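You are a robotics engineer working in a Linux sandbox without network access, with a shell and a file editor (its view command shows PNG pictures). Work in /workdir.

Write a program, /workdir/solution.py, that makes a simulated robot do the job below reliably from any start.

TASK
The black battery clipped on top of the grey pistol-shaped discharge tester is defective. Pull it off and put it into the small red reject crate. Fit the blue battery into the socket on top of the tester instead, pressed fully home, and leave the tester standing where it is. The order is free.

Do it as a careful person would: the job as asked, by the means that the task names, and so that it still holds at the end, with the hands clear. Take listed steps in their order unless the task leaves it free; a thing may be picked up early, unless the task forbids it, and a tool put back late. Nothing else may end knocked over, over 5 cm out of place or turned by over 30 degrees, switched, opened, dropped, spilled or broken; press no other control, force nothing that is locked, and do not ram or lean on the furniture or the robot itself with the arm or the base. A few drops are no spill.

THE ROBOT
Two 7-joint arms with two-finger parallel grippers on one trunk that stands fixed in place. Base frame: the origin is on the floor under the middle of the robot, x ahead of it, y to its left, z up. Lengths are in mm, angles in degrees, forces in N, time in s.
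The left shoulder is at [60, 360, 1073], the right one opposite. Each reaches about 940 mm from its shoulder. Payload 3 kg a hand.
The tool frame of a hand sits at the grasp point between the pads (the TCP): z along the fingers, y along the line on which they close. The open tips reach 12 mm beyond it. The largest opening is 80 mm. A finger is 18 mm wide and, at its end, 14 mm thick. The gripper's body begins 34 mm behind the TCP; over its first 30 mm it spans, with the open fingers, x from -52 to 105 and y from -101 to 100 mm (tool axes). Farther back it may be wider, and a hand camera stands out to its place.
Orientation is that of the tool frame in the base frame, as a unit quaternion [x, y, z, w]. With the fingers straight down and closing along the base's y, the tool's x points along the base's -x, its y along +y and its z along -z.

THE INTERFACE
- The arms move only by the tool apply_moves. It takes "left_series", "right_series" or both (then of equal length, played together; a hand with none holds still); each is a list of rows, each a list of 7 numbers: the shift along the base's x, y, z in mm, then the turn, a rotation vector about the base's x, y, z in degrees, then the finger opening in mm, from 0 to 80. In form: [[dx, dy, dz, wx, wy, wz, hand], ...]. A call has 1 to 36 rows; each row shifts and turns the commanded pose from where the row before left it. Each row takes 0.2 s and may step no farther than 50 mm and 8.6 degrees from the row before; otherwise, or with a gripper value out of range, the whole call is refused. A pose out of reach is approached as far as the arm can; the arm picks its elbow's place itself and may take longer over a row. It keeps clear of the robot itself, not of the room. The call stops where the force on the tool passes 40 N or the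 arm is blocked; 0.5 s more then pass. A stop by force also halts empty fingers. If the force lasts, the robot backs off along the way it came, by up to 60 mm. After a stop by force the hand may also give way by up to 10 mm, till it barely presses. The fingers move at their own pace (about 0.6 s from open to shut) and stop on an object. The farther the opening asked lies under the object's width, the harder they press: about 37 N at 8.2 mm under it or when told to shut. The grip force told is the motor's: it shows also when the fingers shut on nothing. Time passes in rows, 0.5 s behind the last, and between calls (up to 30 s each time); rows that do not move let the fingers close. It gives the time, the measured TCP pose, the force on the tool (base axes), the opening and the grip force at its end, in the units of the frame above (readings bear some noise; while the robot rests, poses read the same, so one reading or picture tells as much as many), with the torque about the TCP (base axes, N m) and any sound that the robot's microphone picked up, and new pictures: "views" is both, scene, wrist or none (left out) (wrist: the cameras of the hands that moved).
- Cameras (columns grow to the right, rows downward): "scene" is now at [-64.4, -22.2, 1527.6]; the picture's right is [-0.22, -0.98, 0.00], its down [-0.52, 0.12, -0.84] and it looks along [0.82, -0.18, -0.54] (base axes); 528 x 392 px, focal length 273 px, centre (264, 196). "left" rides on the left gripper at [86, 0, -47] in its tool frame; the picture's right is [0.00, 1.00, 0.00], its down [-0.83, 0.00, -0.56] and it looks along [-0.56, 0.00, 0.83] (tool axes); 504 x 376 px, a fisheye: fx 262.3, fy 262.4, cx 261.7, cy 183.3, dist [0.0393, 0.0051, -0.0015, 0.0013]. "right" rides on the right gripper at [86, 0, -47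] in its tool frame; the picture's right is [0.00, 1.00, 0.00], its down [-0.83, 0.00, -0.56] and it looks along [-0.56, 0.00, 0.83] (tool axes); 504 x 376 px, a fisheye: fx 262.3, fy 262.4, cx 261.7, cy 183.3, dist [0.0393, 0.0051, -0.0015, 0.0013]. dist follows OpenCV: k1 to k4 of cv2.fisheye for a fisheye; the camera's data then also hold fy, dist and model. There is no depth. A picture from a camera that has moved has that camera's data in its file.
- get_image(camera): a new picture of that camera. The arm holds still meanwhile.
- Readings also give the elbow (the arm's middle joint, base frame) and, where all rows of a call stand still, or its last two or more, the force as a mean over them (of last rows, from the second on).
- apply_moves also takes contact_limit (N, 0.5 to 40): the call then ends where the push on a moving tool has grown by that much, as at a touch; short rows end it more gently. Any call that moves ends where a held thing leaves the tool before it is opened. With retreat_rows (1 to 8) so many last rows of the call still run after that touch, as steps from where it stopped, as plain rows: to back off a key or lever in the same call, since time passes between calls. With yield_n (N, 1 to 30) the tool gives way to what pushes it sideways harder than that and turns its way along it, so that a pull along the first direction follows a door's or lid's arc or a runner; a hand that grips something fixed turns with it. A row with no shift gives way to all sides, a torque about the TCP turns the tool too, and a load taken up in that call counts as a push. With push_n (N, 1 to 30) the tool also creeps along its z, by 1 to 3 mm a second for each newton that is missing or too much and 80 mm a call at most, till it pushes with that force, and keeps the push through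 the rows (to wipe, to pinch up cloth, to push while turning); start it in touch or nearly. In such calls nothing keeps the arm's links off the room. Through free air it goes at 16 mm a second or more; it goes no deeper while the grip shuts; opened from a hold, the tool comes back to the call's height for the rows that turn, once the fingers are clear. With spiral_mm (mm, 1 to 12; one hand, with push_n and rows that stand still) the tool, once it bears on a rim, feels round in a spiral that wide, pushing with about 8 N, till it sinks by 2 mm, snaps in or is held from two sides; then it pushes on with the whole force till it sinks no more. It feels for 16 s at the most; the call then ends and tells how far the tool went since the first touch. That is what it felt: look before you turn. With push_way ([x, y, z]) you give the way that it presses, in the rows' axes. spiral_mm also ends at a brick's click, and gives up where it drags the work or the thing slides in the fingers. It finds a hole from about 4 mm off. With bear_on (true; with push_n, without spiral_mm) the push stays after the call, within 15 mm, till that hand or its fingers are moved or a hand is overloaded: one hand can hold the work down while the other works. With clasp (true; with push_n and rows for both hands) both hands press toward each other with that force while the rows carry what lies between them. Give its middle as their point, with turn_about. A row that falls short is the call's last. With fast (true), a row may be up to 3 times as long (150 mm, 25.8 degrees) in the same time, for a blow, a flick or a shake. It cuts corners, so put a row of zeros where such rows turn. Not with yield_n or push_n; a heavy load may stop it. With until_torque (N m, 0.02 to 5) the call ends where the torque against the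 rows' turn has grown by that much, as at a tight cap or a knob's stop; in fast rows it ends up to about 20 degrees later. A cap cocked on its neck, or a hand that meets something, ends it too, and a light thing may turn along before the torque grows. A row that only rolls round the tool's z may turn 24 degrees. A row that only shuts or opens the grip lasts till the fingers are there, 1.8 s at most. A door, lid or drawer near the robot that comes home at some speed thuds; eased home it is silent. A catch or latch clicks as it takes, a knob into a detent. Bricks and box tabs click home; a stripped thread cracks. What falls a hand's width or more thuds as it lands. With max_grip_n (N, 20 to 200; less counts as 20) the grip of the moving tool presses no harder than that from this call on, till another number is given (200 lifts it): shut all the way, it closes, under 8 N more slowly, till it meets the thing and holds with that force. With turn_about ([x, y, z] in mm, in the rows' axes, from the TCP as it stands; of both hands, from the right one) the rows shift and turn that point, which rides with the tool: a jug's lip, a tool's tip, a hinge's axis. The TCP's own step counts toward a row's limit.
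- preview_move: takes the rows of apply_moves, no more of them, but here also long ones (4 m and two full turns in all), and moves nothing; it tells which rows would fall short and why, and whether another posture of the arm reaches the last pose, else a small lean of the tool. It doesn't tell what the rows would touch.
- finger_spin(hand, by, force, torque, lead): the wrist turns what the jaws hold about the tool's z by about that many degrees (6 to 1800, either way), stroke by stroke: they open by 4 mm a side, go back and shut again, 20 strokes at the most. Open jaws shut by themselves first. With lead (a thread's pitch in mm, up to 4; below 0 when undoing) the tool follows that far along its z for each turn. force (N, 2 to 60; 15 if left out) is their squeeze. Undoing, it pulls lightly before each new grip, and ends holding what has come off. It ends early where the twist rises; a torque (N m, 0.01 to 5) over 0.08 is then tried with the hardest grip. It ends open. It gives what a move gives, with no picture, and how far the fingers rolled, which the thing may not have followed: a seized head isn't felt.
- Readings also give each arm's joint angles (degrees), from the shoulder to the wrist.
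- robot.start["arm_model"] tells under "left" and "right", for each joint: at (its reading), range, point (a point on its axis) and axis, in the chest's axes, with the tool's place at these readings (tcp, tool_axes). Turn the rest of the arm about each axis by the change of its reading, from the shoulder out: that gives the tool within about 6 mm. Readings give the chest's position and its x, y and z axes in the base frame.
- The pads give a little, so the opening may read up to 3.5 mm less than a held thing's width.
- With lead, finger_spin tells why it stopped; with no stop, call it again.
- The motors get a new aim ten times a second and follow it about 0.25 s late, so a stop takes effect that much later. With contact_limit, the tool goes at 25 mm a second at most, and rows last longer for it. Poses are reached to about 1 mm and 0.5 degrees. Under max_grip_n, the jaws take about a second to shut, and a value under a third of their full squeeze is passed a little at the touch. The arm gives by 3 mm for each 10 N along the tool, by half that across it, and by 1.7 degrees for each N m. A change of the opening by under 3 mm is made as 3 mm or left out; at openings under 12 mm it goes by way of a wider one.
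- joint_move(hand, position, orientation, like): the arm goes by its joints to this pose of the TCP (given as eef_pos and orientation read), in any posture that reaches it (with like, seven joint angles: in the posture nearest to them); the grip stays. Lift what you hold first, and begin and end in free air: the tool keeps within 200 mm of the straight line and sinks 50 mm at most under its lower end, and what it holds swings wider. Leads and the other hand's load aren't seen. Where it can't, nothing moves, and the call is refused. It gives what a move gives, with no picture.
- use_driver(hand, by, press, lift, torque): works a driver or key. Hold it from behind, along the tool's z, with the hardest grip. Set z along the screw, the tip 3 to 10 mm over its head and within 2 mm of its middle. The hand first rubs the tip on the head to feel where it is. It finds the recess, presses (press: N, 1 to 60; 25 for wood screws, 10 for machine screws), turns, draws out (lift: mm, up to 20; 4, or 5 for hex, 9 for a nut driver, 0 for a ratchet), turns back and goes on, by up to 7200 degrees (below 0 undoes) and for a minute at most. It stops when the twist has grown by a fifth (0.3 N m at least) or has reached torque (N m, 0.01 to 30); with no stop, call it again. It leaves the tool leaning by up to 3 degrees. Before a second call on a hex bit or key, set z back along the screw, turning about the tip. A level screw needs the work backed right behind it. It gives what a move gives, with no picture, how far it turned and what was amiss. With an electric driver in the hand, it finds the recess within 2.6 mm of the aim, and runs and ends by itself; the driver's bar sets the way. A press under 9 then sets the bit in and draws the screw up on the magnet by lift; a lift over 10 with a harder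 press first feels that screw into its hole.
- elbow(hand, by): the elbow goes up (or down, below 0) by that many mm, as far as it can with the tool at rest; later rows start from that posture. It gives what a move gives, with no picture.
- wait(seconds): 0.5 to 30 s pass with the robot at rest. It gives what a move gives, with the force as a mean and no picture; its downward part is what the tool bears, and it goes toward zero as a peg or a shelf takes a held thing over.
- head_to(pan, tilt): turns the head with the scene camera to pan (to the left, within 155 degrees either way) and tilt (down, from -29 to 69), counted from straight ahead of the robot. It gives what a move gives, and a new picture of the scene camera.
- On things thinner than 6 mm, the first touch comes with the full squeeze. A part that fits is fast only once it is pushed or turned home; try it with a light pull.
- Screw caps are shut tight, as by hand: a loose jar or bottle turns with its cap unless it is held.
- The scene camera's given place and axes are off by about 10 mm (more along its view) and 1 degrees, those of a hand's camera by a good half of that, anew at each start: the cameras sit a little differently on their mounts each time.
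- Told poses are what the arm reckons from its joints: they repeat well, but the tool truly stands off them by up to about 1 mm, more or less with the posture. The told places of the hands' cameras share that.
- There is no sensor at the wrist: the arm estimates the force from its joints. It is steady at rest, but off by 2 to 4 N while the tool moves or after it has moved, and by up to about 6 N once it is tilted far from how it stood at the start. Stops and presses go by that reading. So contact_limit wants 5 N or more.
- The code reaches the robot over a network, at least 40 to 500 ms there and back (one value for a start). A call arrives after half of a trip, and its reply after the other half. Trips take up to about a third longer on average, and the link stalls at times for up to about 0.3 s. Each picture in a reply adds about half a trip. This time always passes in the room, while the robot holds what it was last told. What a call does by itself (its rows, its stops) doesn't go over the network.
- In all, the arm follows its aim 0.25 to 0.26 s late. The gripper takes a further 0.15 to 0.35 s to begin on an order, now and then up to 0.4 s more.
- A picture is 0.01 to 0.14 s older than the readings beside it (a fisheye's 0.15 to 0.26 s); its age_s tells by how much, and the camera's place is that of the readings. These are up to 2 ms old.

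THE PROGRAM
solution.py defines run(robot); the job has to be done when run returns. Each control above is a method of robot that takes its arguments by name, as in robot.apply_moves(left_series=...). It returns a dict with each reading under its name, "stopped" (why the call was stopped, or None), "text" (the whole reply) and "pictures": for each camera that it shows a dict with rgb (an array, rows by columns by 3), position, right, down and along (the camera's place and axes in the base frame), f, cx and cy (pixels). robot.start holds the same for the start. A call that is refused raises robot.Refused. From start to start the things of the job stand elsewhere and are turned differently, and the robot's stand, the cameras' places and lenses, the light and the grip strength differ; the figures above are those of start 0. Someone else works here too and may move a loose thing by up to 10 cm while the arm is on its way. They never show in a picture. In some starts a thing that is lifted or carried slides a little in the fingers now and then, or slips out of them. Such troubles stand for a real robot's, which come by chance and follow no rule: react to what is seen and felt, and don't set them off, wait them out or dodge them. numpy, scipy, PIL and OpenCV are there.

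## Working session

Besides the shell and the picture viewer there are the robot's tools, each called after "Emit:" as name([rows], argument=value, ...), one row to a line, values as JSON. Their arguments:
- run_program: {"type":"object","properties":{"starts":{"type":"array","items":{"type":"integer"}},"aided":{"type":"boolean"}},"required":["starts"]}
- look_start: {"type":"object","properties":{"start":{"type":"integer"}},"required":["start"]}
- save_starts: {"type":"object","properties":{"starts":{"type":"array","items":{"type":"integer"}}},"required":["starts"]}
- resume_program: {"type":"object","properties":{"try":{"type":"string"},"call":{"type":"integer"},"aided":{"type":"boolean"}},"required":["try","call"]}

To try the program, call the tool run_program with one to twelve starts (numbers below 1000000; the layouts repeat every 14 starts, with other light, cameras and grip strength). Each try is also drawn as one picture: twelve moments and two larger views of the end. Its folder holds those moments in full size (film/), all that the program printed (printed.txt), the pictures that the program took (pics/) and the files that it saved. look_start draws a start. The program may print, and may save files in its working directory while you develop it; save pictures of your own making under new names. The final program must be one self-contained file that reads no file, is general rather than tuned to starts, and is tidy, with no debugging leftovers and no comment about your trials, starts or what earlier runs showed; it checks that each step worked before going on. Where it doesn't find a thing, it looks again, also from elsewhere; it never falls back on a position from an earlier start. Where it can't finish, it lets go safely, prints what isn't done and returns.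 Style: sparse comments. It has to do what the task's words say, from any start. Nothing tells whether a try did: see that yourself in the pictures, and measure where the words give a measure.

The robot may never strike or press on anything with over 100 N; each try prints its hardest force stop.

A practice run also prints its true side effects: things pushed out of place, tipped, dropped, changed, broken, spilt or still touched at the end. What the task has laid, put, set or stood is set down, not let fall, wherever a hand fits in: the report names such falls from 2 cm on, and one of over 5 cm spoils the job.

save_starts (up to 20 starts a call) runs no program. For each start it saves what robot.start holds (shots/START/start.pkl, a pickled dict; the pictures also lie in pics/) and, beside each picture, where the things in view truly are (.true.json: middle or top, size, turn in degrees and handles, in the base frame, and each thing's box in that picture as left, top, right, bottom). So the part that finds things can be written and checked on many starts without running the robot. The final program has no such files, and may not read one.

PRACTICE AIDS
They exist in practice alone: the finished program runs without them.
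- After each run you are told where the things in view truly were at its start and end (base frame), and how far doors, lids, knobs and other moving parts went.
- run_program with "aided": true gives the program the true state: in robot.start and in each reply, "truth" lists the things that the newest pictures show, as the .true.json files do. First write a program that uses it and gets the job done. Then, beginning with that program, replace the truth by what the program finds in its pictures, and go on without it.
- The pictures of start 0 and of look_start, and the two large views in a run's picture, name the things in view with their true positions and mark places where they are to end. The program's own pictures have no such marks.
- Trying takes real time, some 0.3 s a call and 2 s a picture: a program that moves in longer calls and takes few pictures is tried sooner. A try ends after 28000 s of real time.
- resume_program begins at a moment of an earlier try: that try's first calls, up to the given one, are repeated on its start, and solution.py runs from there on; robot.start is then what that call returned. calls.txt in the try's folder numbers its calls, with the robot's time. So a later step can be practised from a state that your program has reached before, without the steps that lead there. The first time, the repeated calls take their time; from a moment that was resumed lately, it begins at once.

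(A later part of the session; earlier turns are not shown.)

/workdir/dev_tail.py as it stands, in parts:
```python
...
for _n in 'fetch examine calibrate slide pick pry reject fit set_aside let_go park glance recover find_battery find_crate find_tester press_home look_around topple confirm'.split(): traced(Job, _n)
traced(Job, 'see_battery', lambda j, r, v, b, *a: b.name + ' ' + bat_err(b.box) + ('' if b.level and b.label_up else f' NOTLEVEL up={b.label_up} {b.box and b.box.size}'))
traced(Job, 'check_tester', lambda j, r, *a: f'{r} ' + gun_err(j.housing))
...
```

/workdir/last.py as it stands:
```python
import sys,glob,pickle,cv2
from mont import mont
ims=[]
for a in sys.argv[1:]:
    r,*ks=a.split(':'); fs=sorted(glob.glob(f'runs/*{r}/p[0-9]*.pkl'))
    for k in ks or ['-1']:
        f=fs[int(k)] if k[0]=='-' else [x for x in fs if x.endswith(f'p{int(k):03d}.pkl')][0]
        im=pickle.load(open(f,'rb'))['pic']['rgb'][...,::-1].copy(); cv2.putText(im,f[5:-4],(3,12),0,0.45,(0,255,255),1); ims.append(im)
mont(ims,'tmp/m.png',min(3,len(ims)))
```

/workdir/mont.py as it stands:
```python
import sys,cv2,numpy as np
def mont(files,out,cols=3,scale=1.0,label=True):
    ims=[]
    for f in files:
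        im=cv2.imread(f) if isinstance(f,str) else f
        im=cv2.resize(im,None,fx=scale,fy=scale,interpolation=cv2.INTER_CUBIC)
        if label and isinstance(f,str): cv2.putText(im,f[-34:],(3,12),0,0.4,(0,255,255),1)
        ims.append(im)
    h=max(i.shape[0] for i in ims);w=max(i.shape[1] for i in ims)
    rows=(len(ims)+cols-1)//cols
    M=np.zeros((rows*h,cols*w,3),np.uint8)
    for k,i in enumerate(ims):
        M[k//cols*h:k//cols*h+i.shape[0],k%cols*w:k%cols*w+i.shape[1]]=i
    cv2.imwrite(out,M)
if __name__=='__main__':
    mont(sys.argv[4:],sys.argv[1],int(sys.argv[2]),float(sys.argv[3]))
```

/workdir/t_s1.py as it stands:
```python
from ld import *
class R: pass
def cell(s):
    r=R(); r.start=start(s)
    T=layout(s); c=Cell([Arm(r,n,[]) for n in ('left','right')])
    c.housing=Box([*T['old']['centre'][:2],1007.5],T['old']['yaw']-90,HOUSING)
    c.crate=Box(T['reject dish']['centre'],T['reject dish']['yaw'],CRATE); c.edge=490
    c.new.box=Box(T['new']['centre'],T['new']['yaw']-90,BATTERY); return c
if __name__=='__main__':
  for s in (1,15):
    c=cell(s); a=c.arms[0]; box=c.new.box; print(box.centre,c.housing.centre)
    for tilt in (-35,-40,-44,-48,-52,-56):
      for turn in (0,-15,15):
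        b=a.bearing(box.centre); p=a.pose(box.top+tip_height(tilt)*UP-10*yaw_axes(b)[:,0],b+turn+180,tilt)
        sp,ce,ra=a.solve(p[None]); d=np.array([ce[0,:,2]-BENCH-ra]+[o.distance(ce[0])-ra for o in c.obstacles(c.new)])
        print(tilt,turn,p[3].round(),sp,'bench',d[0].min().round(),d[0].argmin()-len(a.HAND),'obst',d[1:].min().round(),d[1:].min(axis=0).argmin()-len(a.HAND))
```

Emit:
run_program(starts=[212,216,217,218,220,221,222,223], aided=true)

```text
start 212: the program ran to its end; ended at 318 s after 163 calls; force stops 0; side effects: none; picture: runs/026_start212/film.png
truly, at the start (base frame, mm): contact discharge gun middle [938.0, -263.0, 925.0], turned 64.0 degrees; battery pack middle [896.0, -243.0, 1063.0], turned 64.0 degrees; reject dish middle [591.0, 234.0, 815.0], turned 142.0 degrees; battery pack middle [827.0, -85.0, 813.0], turned 46.0 degrees; discharge gun power switch middle [807.0, -223.0, 981.0], turned to -0.0 degrees (shut 0.0, open 48.0); discharge gun voltage dial middle [824.0, -193.0, 986.0], turned to 0.0 degrees (shut 0.0, open 180.0)
truly, at the end (base frame, mm): contact discharge gun middle [938.0, -264.0, 925.0], turned 65.0 degrees; battery pack middle [591.0, 233.0, 817.0], turned 51.0 degrees; reject dish middle [591.0, 234.0, 815.0], turned 142.0 degrees; battery pack middle [896.0, -244.0, 1063.0], turned 65.0 degrees
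truly, parts that move: discharge gun power switch turns from 0 (shut) to 48 (open) degrees: -0 at the start, -0 to -0 on the way, -0 at the end; discharge gun voltage dial turns from 0 (shut) to 180 (open) degrees: 0 at the start, 0 to 0 on the way, 0 at the end; contact discharge gun trigger slides from 0 (shut) to 6 (open) mm: -0 at the start, -0 to -0 on the way, -0 at the end
drop black [ 748. -131. 1045.]
Setback: the black battery slipped out of the fingers.
drop blue [819. -92. 973.]
Setback: the blue battery slipped out of the fingers.
END True True

start 216: the program ran to its end; ended at 488 s after 220 calls; force stops 0; side effects: none; picture: runs/026_start216/film.png
truly, at the start (base frame, mm): contact discharge gun middle [787.0, -157.0, 925.0], turned -109.0 degrees; battery pack middle [831.0, -172.0, 1063.0], turned -109.0 degrees; reject dish middle [699.0, 200.0, 815.0], turned -52.0 degrees; battery pack middle [649.0, 58.0, 813.0], turned -145.0 degrees
truly, at the end (base frame, mm): contact discharge gun middle [787.0, -156.0, 925.0], turned -109.0 degrees; battery pack middle [696.0, 205.0, 817.0], turned -141.0 degrees; reject dish middle [699.0, 200.0, 815.0], turned -52.0 degrees; battery pack middle [831.0, -171.0, 1063.0], turned 72.0 degrees
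truly, parts that move: discharge gun voltage dial turns from 0 (shut) to 180 (open) degrees: 0 at the start, 0 to 0 on the way, 0 at the end; discharge gun power switch turns from 0 (shut) to 48 (open) degrees: -0 at the start, -0 to -0 on the way, -0 at the end; contact discharge gun trigger slides from 0 (shut) to 6 (open) mm: -0 at the start, -0 to -0 on the way, -0 at the end
Setback: the black battery slipped out of the fingers.
Setback: the black battery slipped out of the fingers.
drop blue [ 679.   37. 1039.]
Setback: the blue battery slipped out of the fingers.
END True True

start 217: the program ran to its end; ended at 544 s after 275 calls; force stops 0; side effects: none; picture: runs/026_start217/film.png
truly, at the start (base frame, mm): contact discharge gun middle [695.0, 47.0, 925.0], turned -104.0 degrees; battery pack middle [740.0, 36.0, 1063.0], turned -104.0 degrees; reject dish middle [831.0, 351.0, 815.0], turned 166.0 degrees; battery pack middle [579.0, -122.0, 813.0], turned -175.0 degrees
truly, at the end (base frame, mm): contact discharge gun middle [697.0, 48.0, 925.0], turned -104.0 degrees; battery pack middle [829.0, 351.0, 817.0], turned -105.0 degrees; reject dish middle [831.0, 351.0, 815.0], turned 166.0 degrees; battery pack middle [742.0, 37.0, 1063.0], turned -104.0 degrees
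truly, parts that move: discharge gun voltage dial turns from 0 (shut) to 180 (open) degrees: 0 at the start, 0 to 0 on the way, 0 at the end; discharge gun power switch turns from 0 (shut) to 48 (open) degrees: -0 at the start, -0 to -0 on the way, -0 at the end; contact discharge gun trigger slides from 0 (shut) to 6 (open) mm: -0 at the start, -0 to -0 on the way, -0 at the end
drop black [ 760.   76. 1108.]
Setback: the black battery slipped out of the fingers.
Setback: the black battery slipped out of the fingers.
drop blue [ 676.  -69. 1095.]
Setback: the blue battery slipped out of the fingers.
Setback: there is no clear way for the right hand.
Setback: there is no clear way for the right hand.
Setback: the blue battery slipped out of the fingers.
END True True

start 218: the program ran to its end; ended at 329 s after 188 calls; force stops 0; side effects: none; picture: runs/026_start218/film.png
truly, at the start (base frame, mm): contact discharge gun middle [797.0, -142.0, 925.0], turned -85.0 degrees; battery pack middle [843.0, -138.0, 1063.0], turned -85.0 degrees; reject dish middle [591.0, 421.0, 815.0], turned 30.0 degrees; battery pack middle [551.0, 147.0, 813.0], turned 103.0 degrees
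truly, at the end (base frame, mm): contact discharge gun middle [797.0, -139.0, 925.0], turned -86.0 degrees; battery pack middle [599.0, 426.0, 817.0], turned -60.0 degrees; reject dish middle [591.0, 422.0, 815.0], turned 30.0 degrees; battery pack middle [844.0, -136.0, 1063.0], turned 94.0 degrees
truly, parts that move: contact discharge gun trigger slides from 0 (shut) to 6 (open) mm: -0 at the start, -0 to -0 on the way, -0 at the end; discharge gun voltage dial turns from 0 (shut) to 180 (open) degrees: 0 at the start, 0 to 0 on the way, 0 at the end; discharge gun power switch turns from 0 (shut) to 48 (open) degrees: -0 at the start, -0 to -0 on the way, -0 at the end
drop black [ 733.    7. 1064.]
Setback: the black battery slipped out of the fingers.
drop blue [ 738.   95. 1066.]
Setback: the blue battery slipped out of the fingers.
END True True

start 220: the program ran to its end; ended at 480 s after 232 calls; force stops 0; side effects: none; picture: runs/026_start220/film.png
truly, at the start (base frame, mm): contact discharge gun middle [868.0, -101.0, 925.0], turned 37.0 degrees; battery pack middle [840.0, -64.0, 1063.0], turned 37.0 degrees; reject dish middle [601.0, 385.0, 815.0], turned 135.0 degrees; battery pack middle [694.0, 185.0, 813.0], turned 160.0 degrees
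truly, at the end (base frame, mm): contact discharge gun middle [870.0, -100.0, 925.0], turned 36.0 degrees; battery pack middle [602.0, 384.0, 817.0], turned 45.0 degrees; reject dish middle [601.0, 385.0, 815.0], turned 135.0 degrees; battery pack middle [842.0, -63.0, 1063.0], turned 36.0 degrees
truly, parts that move: discharge gun power switch turns from 0 (shut) to 48 (open) degrees: -0 at the start, -0 to -0 on the way, -0 at the end; discharge gun voltage dial turns from 0 (shut) to 180 (open) degrees: 0 at the start, 0 to 0 on the way, 0 at the end; contact discharge gun trigger slides from 0 (shut) to 6 (open) mm: -0 at the start, -0 to -0 on the way, -0 at the end
drop black [ 755.  -87. 1106.]
Setback: the black battery slipped out of the fingers.
drop blue [731. 133. 996.]
Setback: the blue battery slipped out of the fingers.
END True True

start 221: the program ran to its end; ended at 417 s after 231 calls; force stops 0; side effects: none; picture: runs/026_start221/film.png
truly, at the start (base frame, mm): contact discharge gun middle [924.0, -33.0, 925.0], turned 128.0 degrees; battery pack middle [887.0, -61.0, 1063.0], turned 128.0 degrees; reject dish middle [662.0, 206.0, 815.0], turned -161.0 degrees; battery pack middle [616.0, -64.0, 813.0], turned -86.0 degrees
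truly, at the end (base frame, mm): contact discharge gun middle [922.0, -30.0, 925.0], turned 127.0 degrees; battery pack middle [664.0, 206.0, 817.0], turned 109.0 degrees; reject dish middle [662.0, 206.0, 815.0], turned -161.0 degrees; battery pack middle [885.0, -58.0, 1063.0], turned 127.0 degrees
truly, parts that move: discharge gun voltage dial turns from 0 (shut) to 180 (open) degrees: 0 at the start, 0 to 0 on the way, 0 at the end; discharge gun power switch turns from 0 (shut) to 48 (open) degrees: -0 at the start, -0 to -0 on the way, -0 at the end; contact discharge gun trigger slides from 0 (shut) to 6 (open) mm: -0 at the start, -0 to -0 on the way, -0 at the end
drop black [ 816.   19. 1107.]
Setback: the black battery slipped out of the fingers.
drop blue [ 724.  -14. 1088.]
Setback: the blue battery slipped out of the fingers.
END True True

start 222: the program ran to its end; ended at 510 s after 245 calls; force stops 0; side effects: none; picture: runs/026_start222/film.png
truly, at the start (base frame, mm): contact discharge gun middle [799.0, -176.0, 925.0], turned -20.0 degrees; battery pack middle [815.0, -132.0, 1063.0], turned -20.0 degrees; reject dish middle [615.0, 308.0, 815.0], turned 76.0 degrees; battery pack middle [615.0, -186.0, 813.0], turned 61.0 degrees
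truly, at the end (base frame, mm): contact discharge gun middle [799.0, -175.0, 925.0], turned -20.0 degrees; battery pack middle [618.0, 317.0, 817.0], turned -14.0 degrees; reject dish middle [615.0, 308.0, 815.0], turned 76.0 degrees; battery pack middle [815.0, -131.0, 1063.0], turned 159.0 degrees
truly, parts that move: discharge gun power switch turns from 0 (shut) to 48 (open) degrees: -0 at the start, -0 to -0 on the way, -0 at the end; discharge gun voltage dial turns from 0 (shut) to 180 (open) degrees: 0 at the start, 0 to 0 on the way, 0 at the end; contact discharge gun trigger slides from 0 (shut) to 6 (open) mm: -0 at the start, -0 to -0 on the way, -0 at the end
drop black [ 748. -117. 1108.]
Setback: the black battery slipped out of the fingers.
drop blue [ 696. -141. 1116.]
Setback: the blue battery slipped out of the fingers.
Setback: the blue battery slipped out of the fingers.
END True True

start 223: the program ran to its end; ended at 781 s after 335 calls; force stops 0; side effects: none; picture: runs/026_start223/film.png
truly, at the start (base frame, mm): contact discharge gun middle [662.0, -111.0, 925.0], turned -141.0 degrees; battery pack middle [691.0, -147.0, 1063.0], turned -141.0 degrees; reject dish middle [677.0, 443.0, 815.0], turned 108.0 degrees; battery pack middle [506.0, 222.0, 813.0], turned -59.0 degrees; discharge gun voltage dial middle [734.0, -224.0, 986.0], turned to 0.0 degrees (shut 0.0, open 180.0)
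truly, at the end (base frame, mm): contact discharge gun middle [662.0, -111.0, 925.0], turned -141.0 degrees; battery pack middle [677.0, 444.0, 817.0], turned -162.0 degrees; reject dish middle [677.0, 443.0, 815.0], turned 108.0 degrees; battery pack middle [721.0, -84.0, 833.0], turned 129.0 degrees
truly, parts that move: discharge gun voltage dial turns from 0 (shut) to 180 (open) degrees: 0 at the start, 0 to 0 on the way, 0 at the end; discharge gun power switch turns from 0 (shut) to 48 (open) degrees: -0 at the start, -0 to -0 on the way, -0 at the end; contact discharge gun trigger slides from 0 (shut) to 6 (open) mm: -0 at the start, -0 to -0 on the way, -0 at the end
drop black [ 737.  -56. 1108.]
Setback: the black battery slipped out of the fingers.
Setback: the black battery is not where it should be.
Setback: the black battery is not where it should be.
Setback: the black battery is not where it should be.
drop blue [ 708.  -38. 1107.]
Setback: the blue battery slipped out of the fingers.
Setback: the blue battery is out of reach.
Setback: the blue battery is out of reach.
Setback: the blue battery is out of reach.
Setback: the blue battery is out of reach.
Setback: the blue battery is out of reach.
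Setback: the blue battery is out of reach.
Setback: the blue battery is out of reach.
Setback: the blue battery is out of reach.
Setback: the blue battery is out of reach.
Setback: the blue battery is out of reach.
Setback: the blue battery is out of reach.
Not done: the blue battery is not pressed home on the tester.
END True False
```

```bash
cd /workdir; for s in 223; do echo == $s;  grep "see_battery\|SETBACK\|pick \|slide \|topple\|FAKE\|image" runs/026_start$s/log.txt | sed -n '/FAKE/,$p' | tr -s ' ' | sed 's/NOTLEVEL//; s/ up=/ /' | awk '/image/{n=$1;next}{print n,$0}' | cut -c1-125 | head -48; done; grep -B12 -A3 "no clear way" runs/026_start217/log.txt | sed 's/J \[[^]]*\] E \[[^]]*\]//' | cut -c1-140 | head -40
```

```text
== 223
 FAKE DROP black [ 736.7 -56.1 1108.1 -51.1 20. 0. ]
 SETBACK the black battery slipped out of the fingers ['reject']
#54  see_battery black None  False None 4.9s
#59  see_battery black None  False None 4.8s
#62  see_battery black None  False None 4.7s
#68  see_battery black None  False None 4.8s
#71  see_battery black Box([703.7 -32.3 823.6] 121.6) ERR [ 6.4 -2.4 -2.4] 1.6 tilt 37  True [80. 50. 26.] 1.7s
#75  see_battery black Box([703.7 -32.3 823.6] 121.6) ERR [ 6.4 -2.4 -2.4] 1.6 tilt 37  True [80. 50. 26.] 4.7s
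#75 SETBACK the black battery is not where it should be ['fetch', 'examine']
#78  see_battery black Box([711.7 -36.4 822.9] 120.9) ERR [-1.2 -7.1 -3.1] 0.9 tilt 37  True [80. 50. 26.] 0.5s
#81  see_battery black Box([711.7 -36.4 822.9] 120.9) ERR [-1.2 -7.1 -3.1] 0.9 tilt 37  True [80. 50. 26.] 4.8s
#81 SETBACK the black battery is not where it should be ['fetch', 'examine']
#86  see_battery black Box([711.4 -36.7 820.9] 126.0) ERR [-2. -6.5 -5.1] 6.0 tilt 37  True [80. 50. 26.] 0.5s
#91  see_battery black Box([711.4 -36.7 820.9] 126.0) ERR [-2. -6.5 -5.1] 6.0 tilt 37  True [80. 50. 26.] 4.7s
#91 SETBACK the black battery is not where it should be ['fetch', 'examine']
#96  see_battery black Box([711.2 -36.7 821. ] 124.0) ERR [-1.6 -6.4 -5. ] 4.0 tilt 37  True [80. 50. 26.] 0.5s
#103  see_battery black Box([711.8 -36.7 821.8] 120.9) ERR [-1.5 -7. -4.2] 0.9 tilt 37  True [80. 50. 26.] 1.7s
#103  slide left black [ 712. -37. 850. -121. 30. 0.] [ 669. 42. 850. -121. 30. 0.]
#114  see_battery black Box([672.5 43.3 813. ] 123.8) ERR [-0.9 -0.1 0. ] -0.2 tilt 0 0.5s
#114  pick left black [673. 43. 823. -56. 10. 0.] None
#117  see_battery black Box([672.2 43.7 813. ] 123.8) ERR [-0.3 -0. 0. ] -0.2 tilt 0 0.5s
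#142  see_battery black Box([676.9 443.6 817. ] 108.7) ERR [-0.3 0.2 0. ] 0.7 tilt 0 0.5s
#154  see_battery blue Box([514.4 227.1 813. ] 212.0) ERR [-9.8 0.1 0. ] 1.0 tilt 0 0.5s
#157  see_battery blue Box([505.9 222.8 813. ] 211.9) ERR [-0.3 -0.7 0. ] 0.9 tilt 0 0.5s
#157  pick right blue [506. 223. 822. 212. 0. 0.] None
#161  see_battery blue Box([506.4 222. 813. ] 211.8) ERR [-0.4 0.2 0. ] 0.8 tilt 0 0.5s
#161 FAKE DROP blue [ 707.9 -38.1 1106.5 139.3 0.2 0. ]
#161 SETBACK the blue battery slipped out of the fingers ['fit']
#179  see_battery blue None  False None 3.2s
#182  see_battery blue None  False None 3.3s
#185  see_battery blue None  False None 4.5s
#188  see_battery blue None  False None 4.3s
#194  see_battery blue None  False None 4.1s
#198  see_battery blue Box([717.2 -83.1 813. ] 35.3) ERR [ -2.6 3. -20. ] -3.7 tilt 146  False [80. 50. 26.] 4.4s
#198 SETBACK the blue battery is out of reach ['fetch']
#202  see_battery blue None  False None 4.2s
#206  see_battery blue Box([717.6 -82.6 813. ] 34.7) ERR [ -2. 3.1 -20. ] -4.3 tilt 146  False [80. 50. 26.] 4.3s
#206 SETBACK the blue battery is out of reach ['fetch']
#212  see_battery blue None  False None 3.3s
#216  see_battery blue Box([716.7 -90.4 813. ] 41.1) ERR [ -7.4 -2. -20. ] 2.1 tilt 146  False [80. 50. 26.] 4.3s
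#216 SETBACK the blue battery is out of reach ['fetch']
#223  see_battery blue None  False None 4.4s
#227  see_battery blue None  False None 4.6s
#234  see_battery blue None  False None 4.1s
#238  see_battery blue Box([717.2 -81.9 813. ] 34.0) ERR [ -2. 3.9 -20. ] -5.0 tilt 146  False [80. 50. 26.] 4.1s
#238 SETBACK the blue battery is out of reach ['fetch']
#243  see_battery blue None  False None 4.4s
#247  see_battery blue Box([712.1 -81.4 813. ] 27.0) ERR [ -6.8 6.4 -20. ] -12.0 tilt 146  False [80. 50. 26.] 3.3s
      #199 t417.5 r n2 [ 636.9 -121.8  903.8] F [-0.6  0.5  0. ] g 80.0  
      #200 t418.3 r n1 [ 637.5 -119.4  903.6] F [-0.7 -1.2  0.6] g 80.0  
      #201 t423.7 r n24 [ 649.8 -148.3  908.5] F [-1.1  0.5  1.4] g 80.0  
      #202 t425.9 r n8 [ 653.6 -157.8  910.1] F [-0.5  1.1 -0.3] g 80.0  
      #203 t426.7 r n1 [ 655.8 -158.5  909.1] F [-0.2  1.1  1.3] g 80.0  
      #204 t428.6 r n7 [ 674.1 -116.2  895.4] F [-1.   0.7  0.8] g 80.0  
      #205 t429.4 r n1 [ 673.8 -116.1  895.4] F [-1.   0.7  0.7] g 80.0  
      #206 image right
      free [ 0.  -0.   0.2] 0.9
  see_battery blue Box([632.  -54.6 813. ] 143.9) ERR [ 0.2 -0.3  0. ] -0.1 tilt 0 0.5s
 pick right blue [632. -55. 825. -36.  25.   0.] None
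  park left
SETBACK there is no clear way for the right hand ['fetch', 'pick', 'plan_path']
recover
fetch blue
 examine right blue [632. -55. 825. -36.  25.   0.]
  park left
  plan_path ([ 673. -116.  895.  -56.  -35.    0.]) 0.0s
      #207 t433.8 r n1 [ 673.8 -116.1  895.4] F [-1.   0.6  0.7] g 80.0  
      #208 t434.6 r n1 [ 673.8 -116.1  895.4] F [-0.9  0.7  0.7] g 80.0  
      #209 image right
      free [ 0.  -0.   0.1] 0.8
  see_battery blue Box([632.  -54.6 813. ] 143.9) ERR [ 0.2 -0.3  0. ] -0.1 tilt 0 0.4s
 pick right blue [632. -55. 825. -36.  25.   0.] None
  park left
SETBACK there is no clear way for the right hand ['fetch', 'pick', 'plan_path']
recover
 park left
 park right
```

```bash
cd /workdir && python3 last.py 026_start223:62:71:75:185:194:198 && grep -A14 "no clear way" runs/026_start217/log.txt | tail -15 | sed 's/J \[[^]]*\] E \[[^]]*\]//' | cut -c1-170
```

```text
SETBACK there is no clear way for the right hand ['fetch', 'pick', 'plan_path']
recover
 park left
 park right
  plan_path ([ 380. -420. 1303.    0.    0.    0.]) 0.0s
      #210 t441.8 r n17 [ 379.4 -420.8 1303.5] F [ 0.4  0.6 -0.6] g 80.0  
      #211 ELBOW {'hand': 'right', 'by': 15.557795798556526} [  7.  -39.2 -10.7] E [ 6 56  4] [379.5, -420.3, 1303.5] None
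fetch blue
 examine right blue [632. -55. 825. -36.  25.   0.]
  park left
  plan_path ([660. -97. 914. -56. -18.   0.]) 0.0s
      #212 t447.5 r n17 [660.3 -97.6 914.5] F [-0.9  0.5 -0.6] g 80.0  
      #213 t448.3 r n1 [659.6 -97.7 913.7] F [ 0.   0.8 -0.6] g 80.0  
      #214 image right
      free [ 0.  -0.  -0.2] 2.1
```

View /workdir/tmp/m.png

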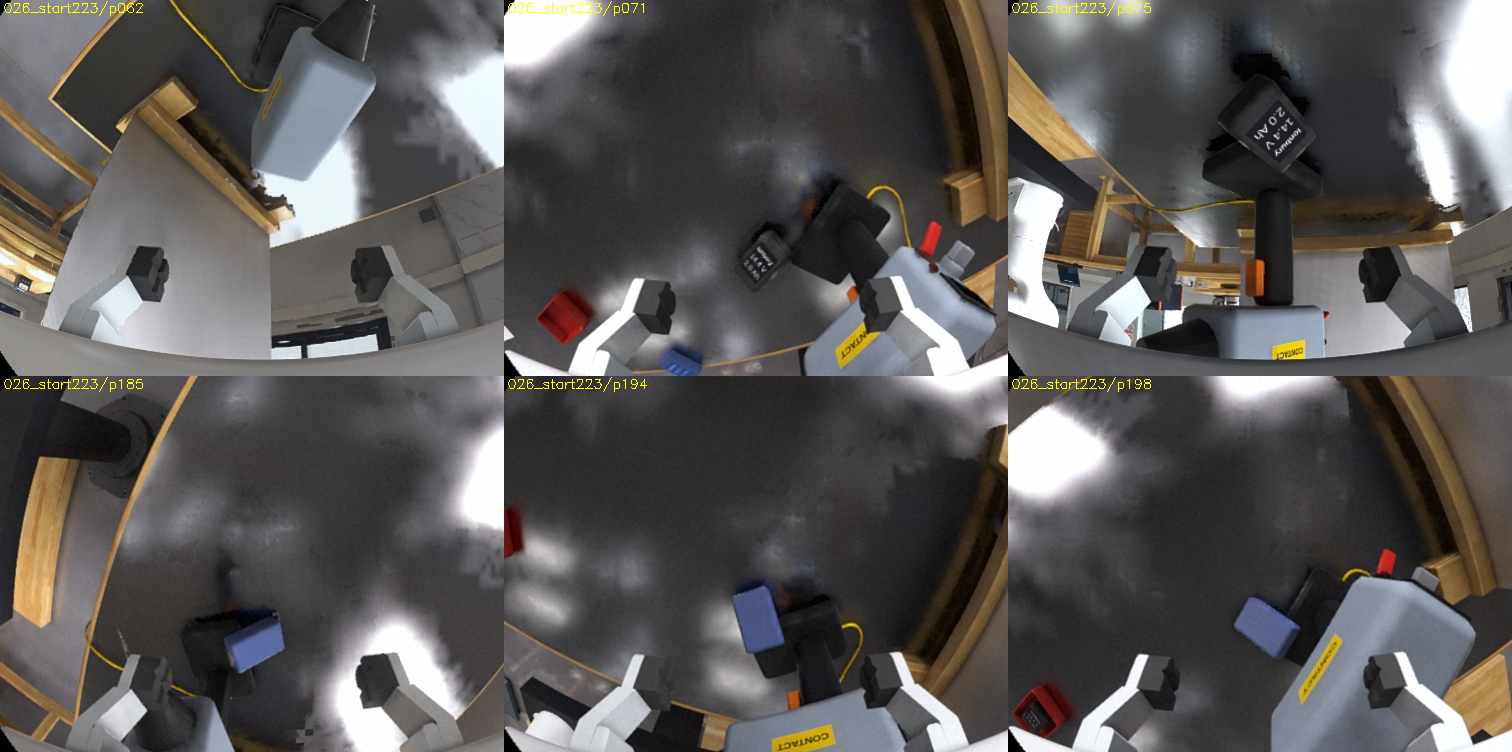

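```bash
cd /workdir && cat t_plan.py | head -40; cat lay.py | head -20
```

```text
from t_s1 import *
def f(p): return str(p[:5].round().astype(int)).replace('  ',' ').replace('  ',' ')
for s in range(14):
    c=cell(s); c.old.box=c.seat()
    ov=Overview([View(p) for p in start(s)['pictures'].values()]); c.edge=ov.edge(); c.fixtures,c.lead=ov.stand(c.edge),ov.lead()
    t0=time.time(); out=[]
    for b in (c.old,c.new):
        for k in range(4):
            leg=c.plan_leg(b,b.box,5.,c.arms)
            if leg is None:
                sl=c.plan_slide(b)
                if sl is None: out.append('FAIL'); break
                out.append(f'slide {sl[0].name[0]}'); b.box=b.box.moved(*(sl[2]-sl[1])[:2]); continue
            a,p,stop=leg
            a.load=Load(b,p); a.gap=50; a.aim=hover(shifted(p,7*UP),20); g=stop or c.goal(b,BATTERY); b.box=None
            q=c.plan_release(a,g); w=hover(q,35) if stop else shifted(hover(q,20),(20 if b.blue else 45)*UP)
            path=c.plan_path(a,w); a.load=None; b.box=g
            out.append(f"{b.name} {a.name[0]} {f(a.aim)} "+' '.join(f(x) for x in path)+(' stop' if stop else ''))
            if not stop: break
    print(s,'edge',c.edge,round(time.time()-t0,1),'\n   '+'\n   '.join(out))
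import json,pickle,numpy as np
def layout(s):
    T={}
    for c in ['scene','left','right']:
        for t in json.load(open(f'shots/{s}/pics/000_{c}.true.json'))['things']:
            n=t['name']
            if n=='battery pack': n='old' if t['centre'][2]>900 else 'new'
            T[n]=t
    return T
```

```bash
cd /workdir && ls && wc -l parts/*.py && cat mk.sh && cat sub.py
```

```text
__pycache__
base_x.py
dev_tail.py
e1.py
ev.sh
geo.py
last.py
lay.py
ld.py
mk.sh
mkart.py
mktpl.py
mont.py
parts
pics
runs
shots
sm.py
solution.py
start0
sub.py
t_104.py
t_13.py
t_13b.py
t_ck.py
t_ck2.py
t_ck3.py
t_ck4.py
t_ck5.py
t_ck6.py
t_ck7.py
t_cr.py
t_ds.py
t_ds2.py
t_ds3.py
t_ev.py
t_lab.py
t_m.py
t_mv.py
t_ov.py
t_plan.py
t_reach.py
t_reach2.py
t_s1.py
t_s2.py
t_tu.py
tmp
vis0.py
x1.py
x2.py
x3.py
x4.py
x5.py
  177 parts/1_geometry.py
   45 parts/2_print.py
  177 parts/3_vision.py
  149 parts/4_find.py
  135 parts/5_arm.py
  299 parts/6_plan.py
  200 parts/7_look.py
  299 parts/8_job.py
 1481 total
#!/bin/bash
cd /workdir
if [ "$1" = final ]; then cat parts/[1-9]*.py > solution.py; else cat parts/[1-9]*.py dev_tail.py $1 > solution.py; fi
python3 -m py_compile solution.py && wc -l solution.py
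def sub(p,a,b):
    import glob
    if len(p)==1: p=glob.glob(f'/workdir/parts/{p}_*.py')[0]
    s=open(p).read(); assert s.count(a)==1,(p,a,s.count(a)); open(p,'w').write(s.replace(a,b))
def between(p,a,b,new):
    import glob
    if len(p)==1: p=glob.glob(f'/workdir/parts/{p}_*.py')[0]
    s=open(p).read(); assert s.count(a)==1,(p,a,s.count(a)); i=s.index(a); j=s.index(b,i+1) if b else len(s)
    open(p,'w').write(s[:i]+new+s[j:])
```

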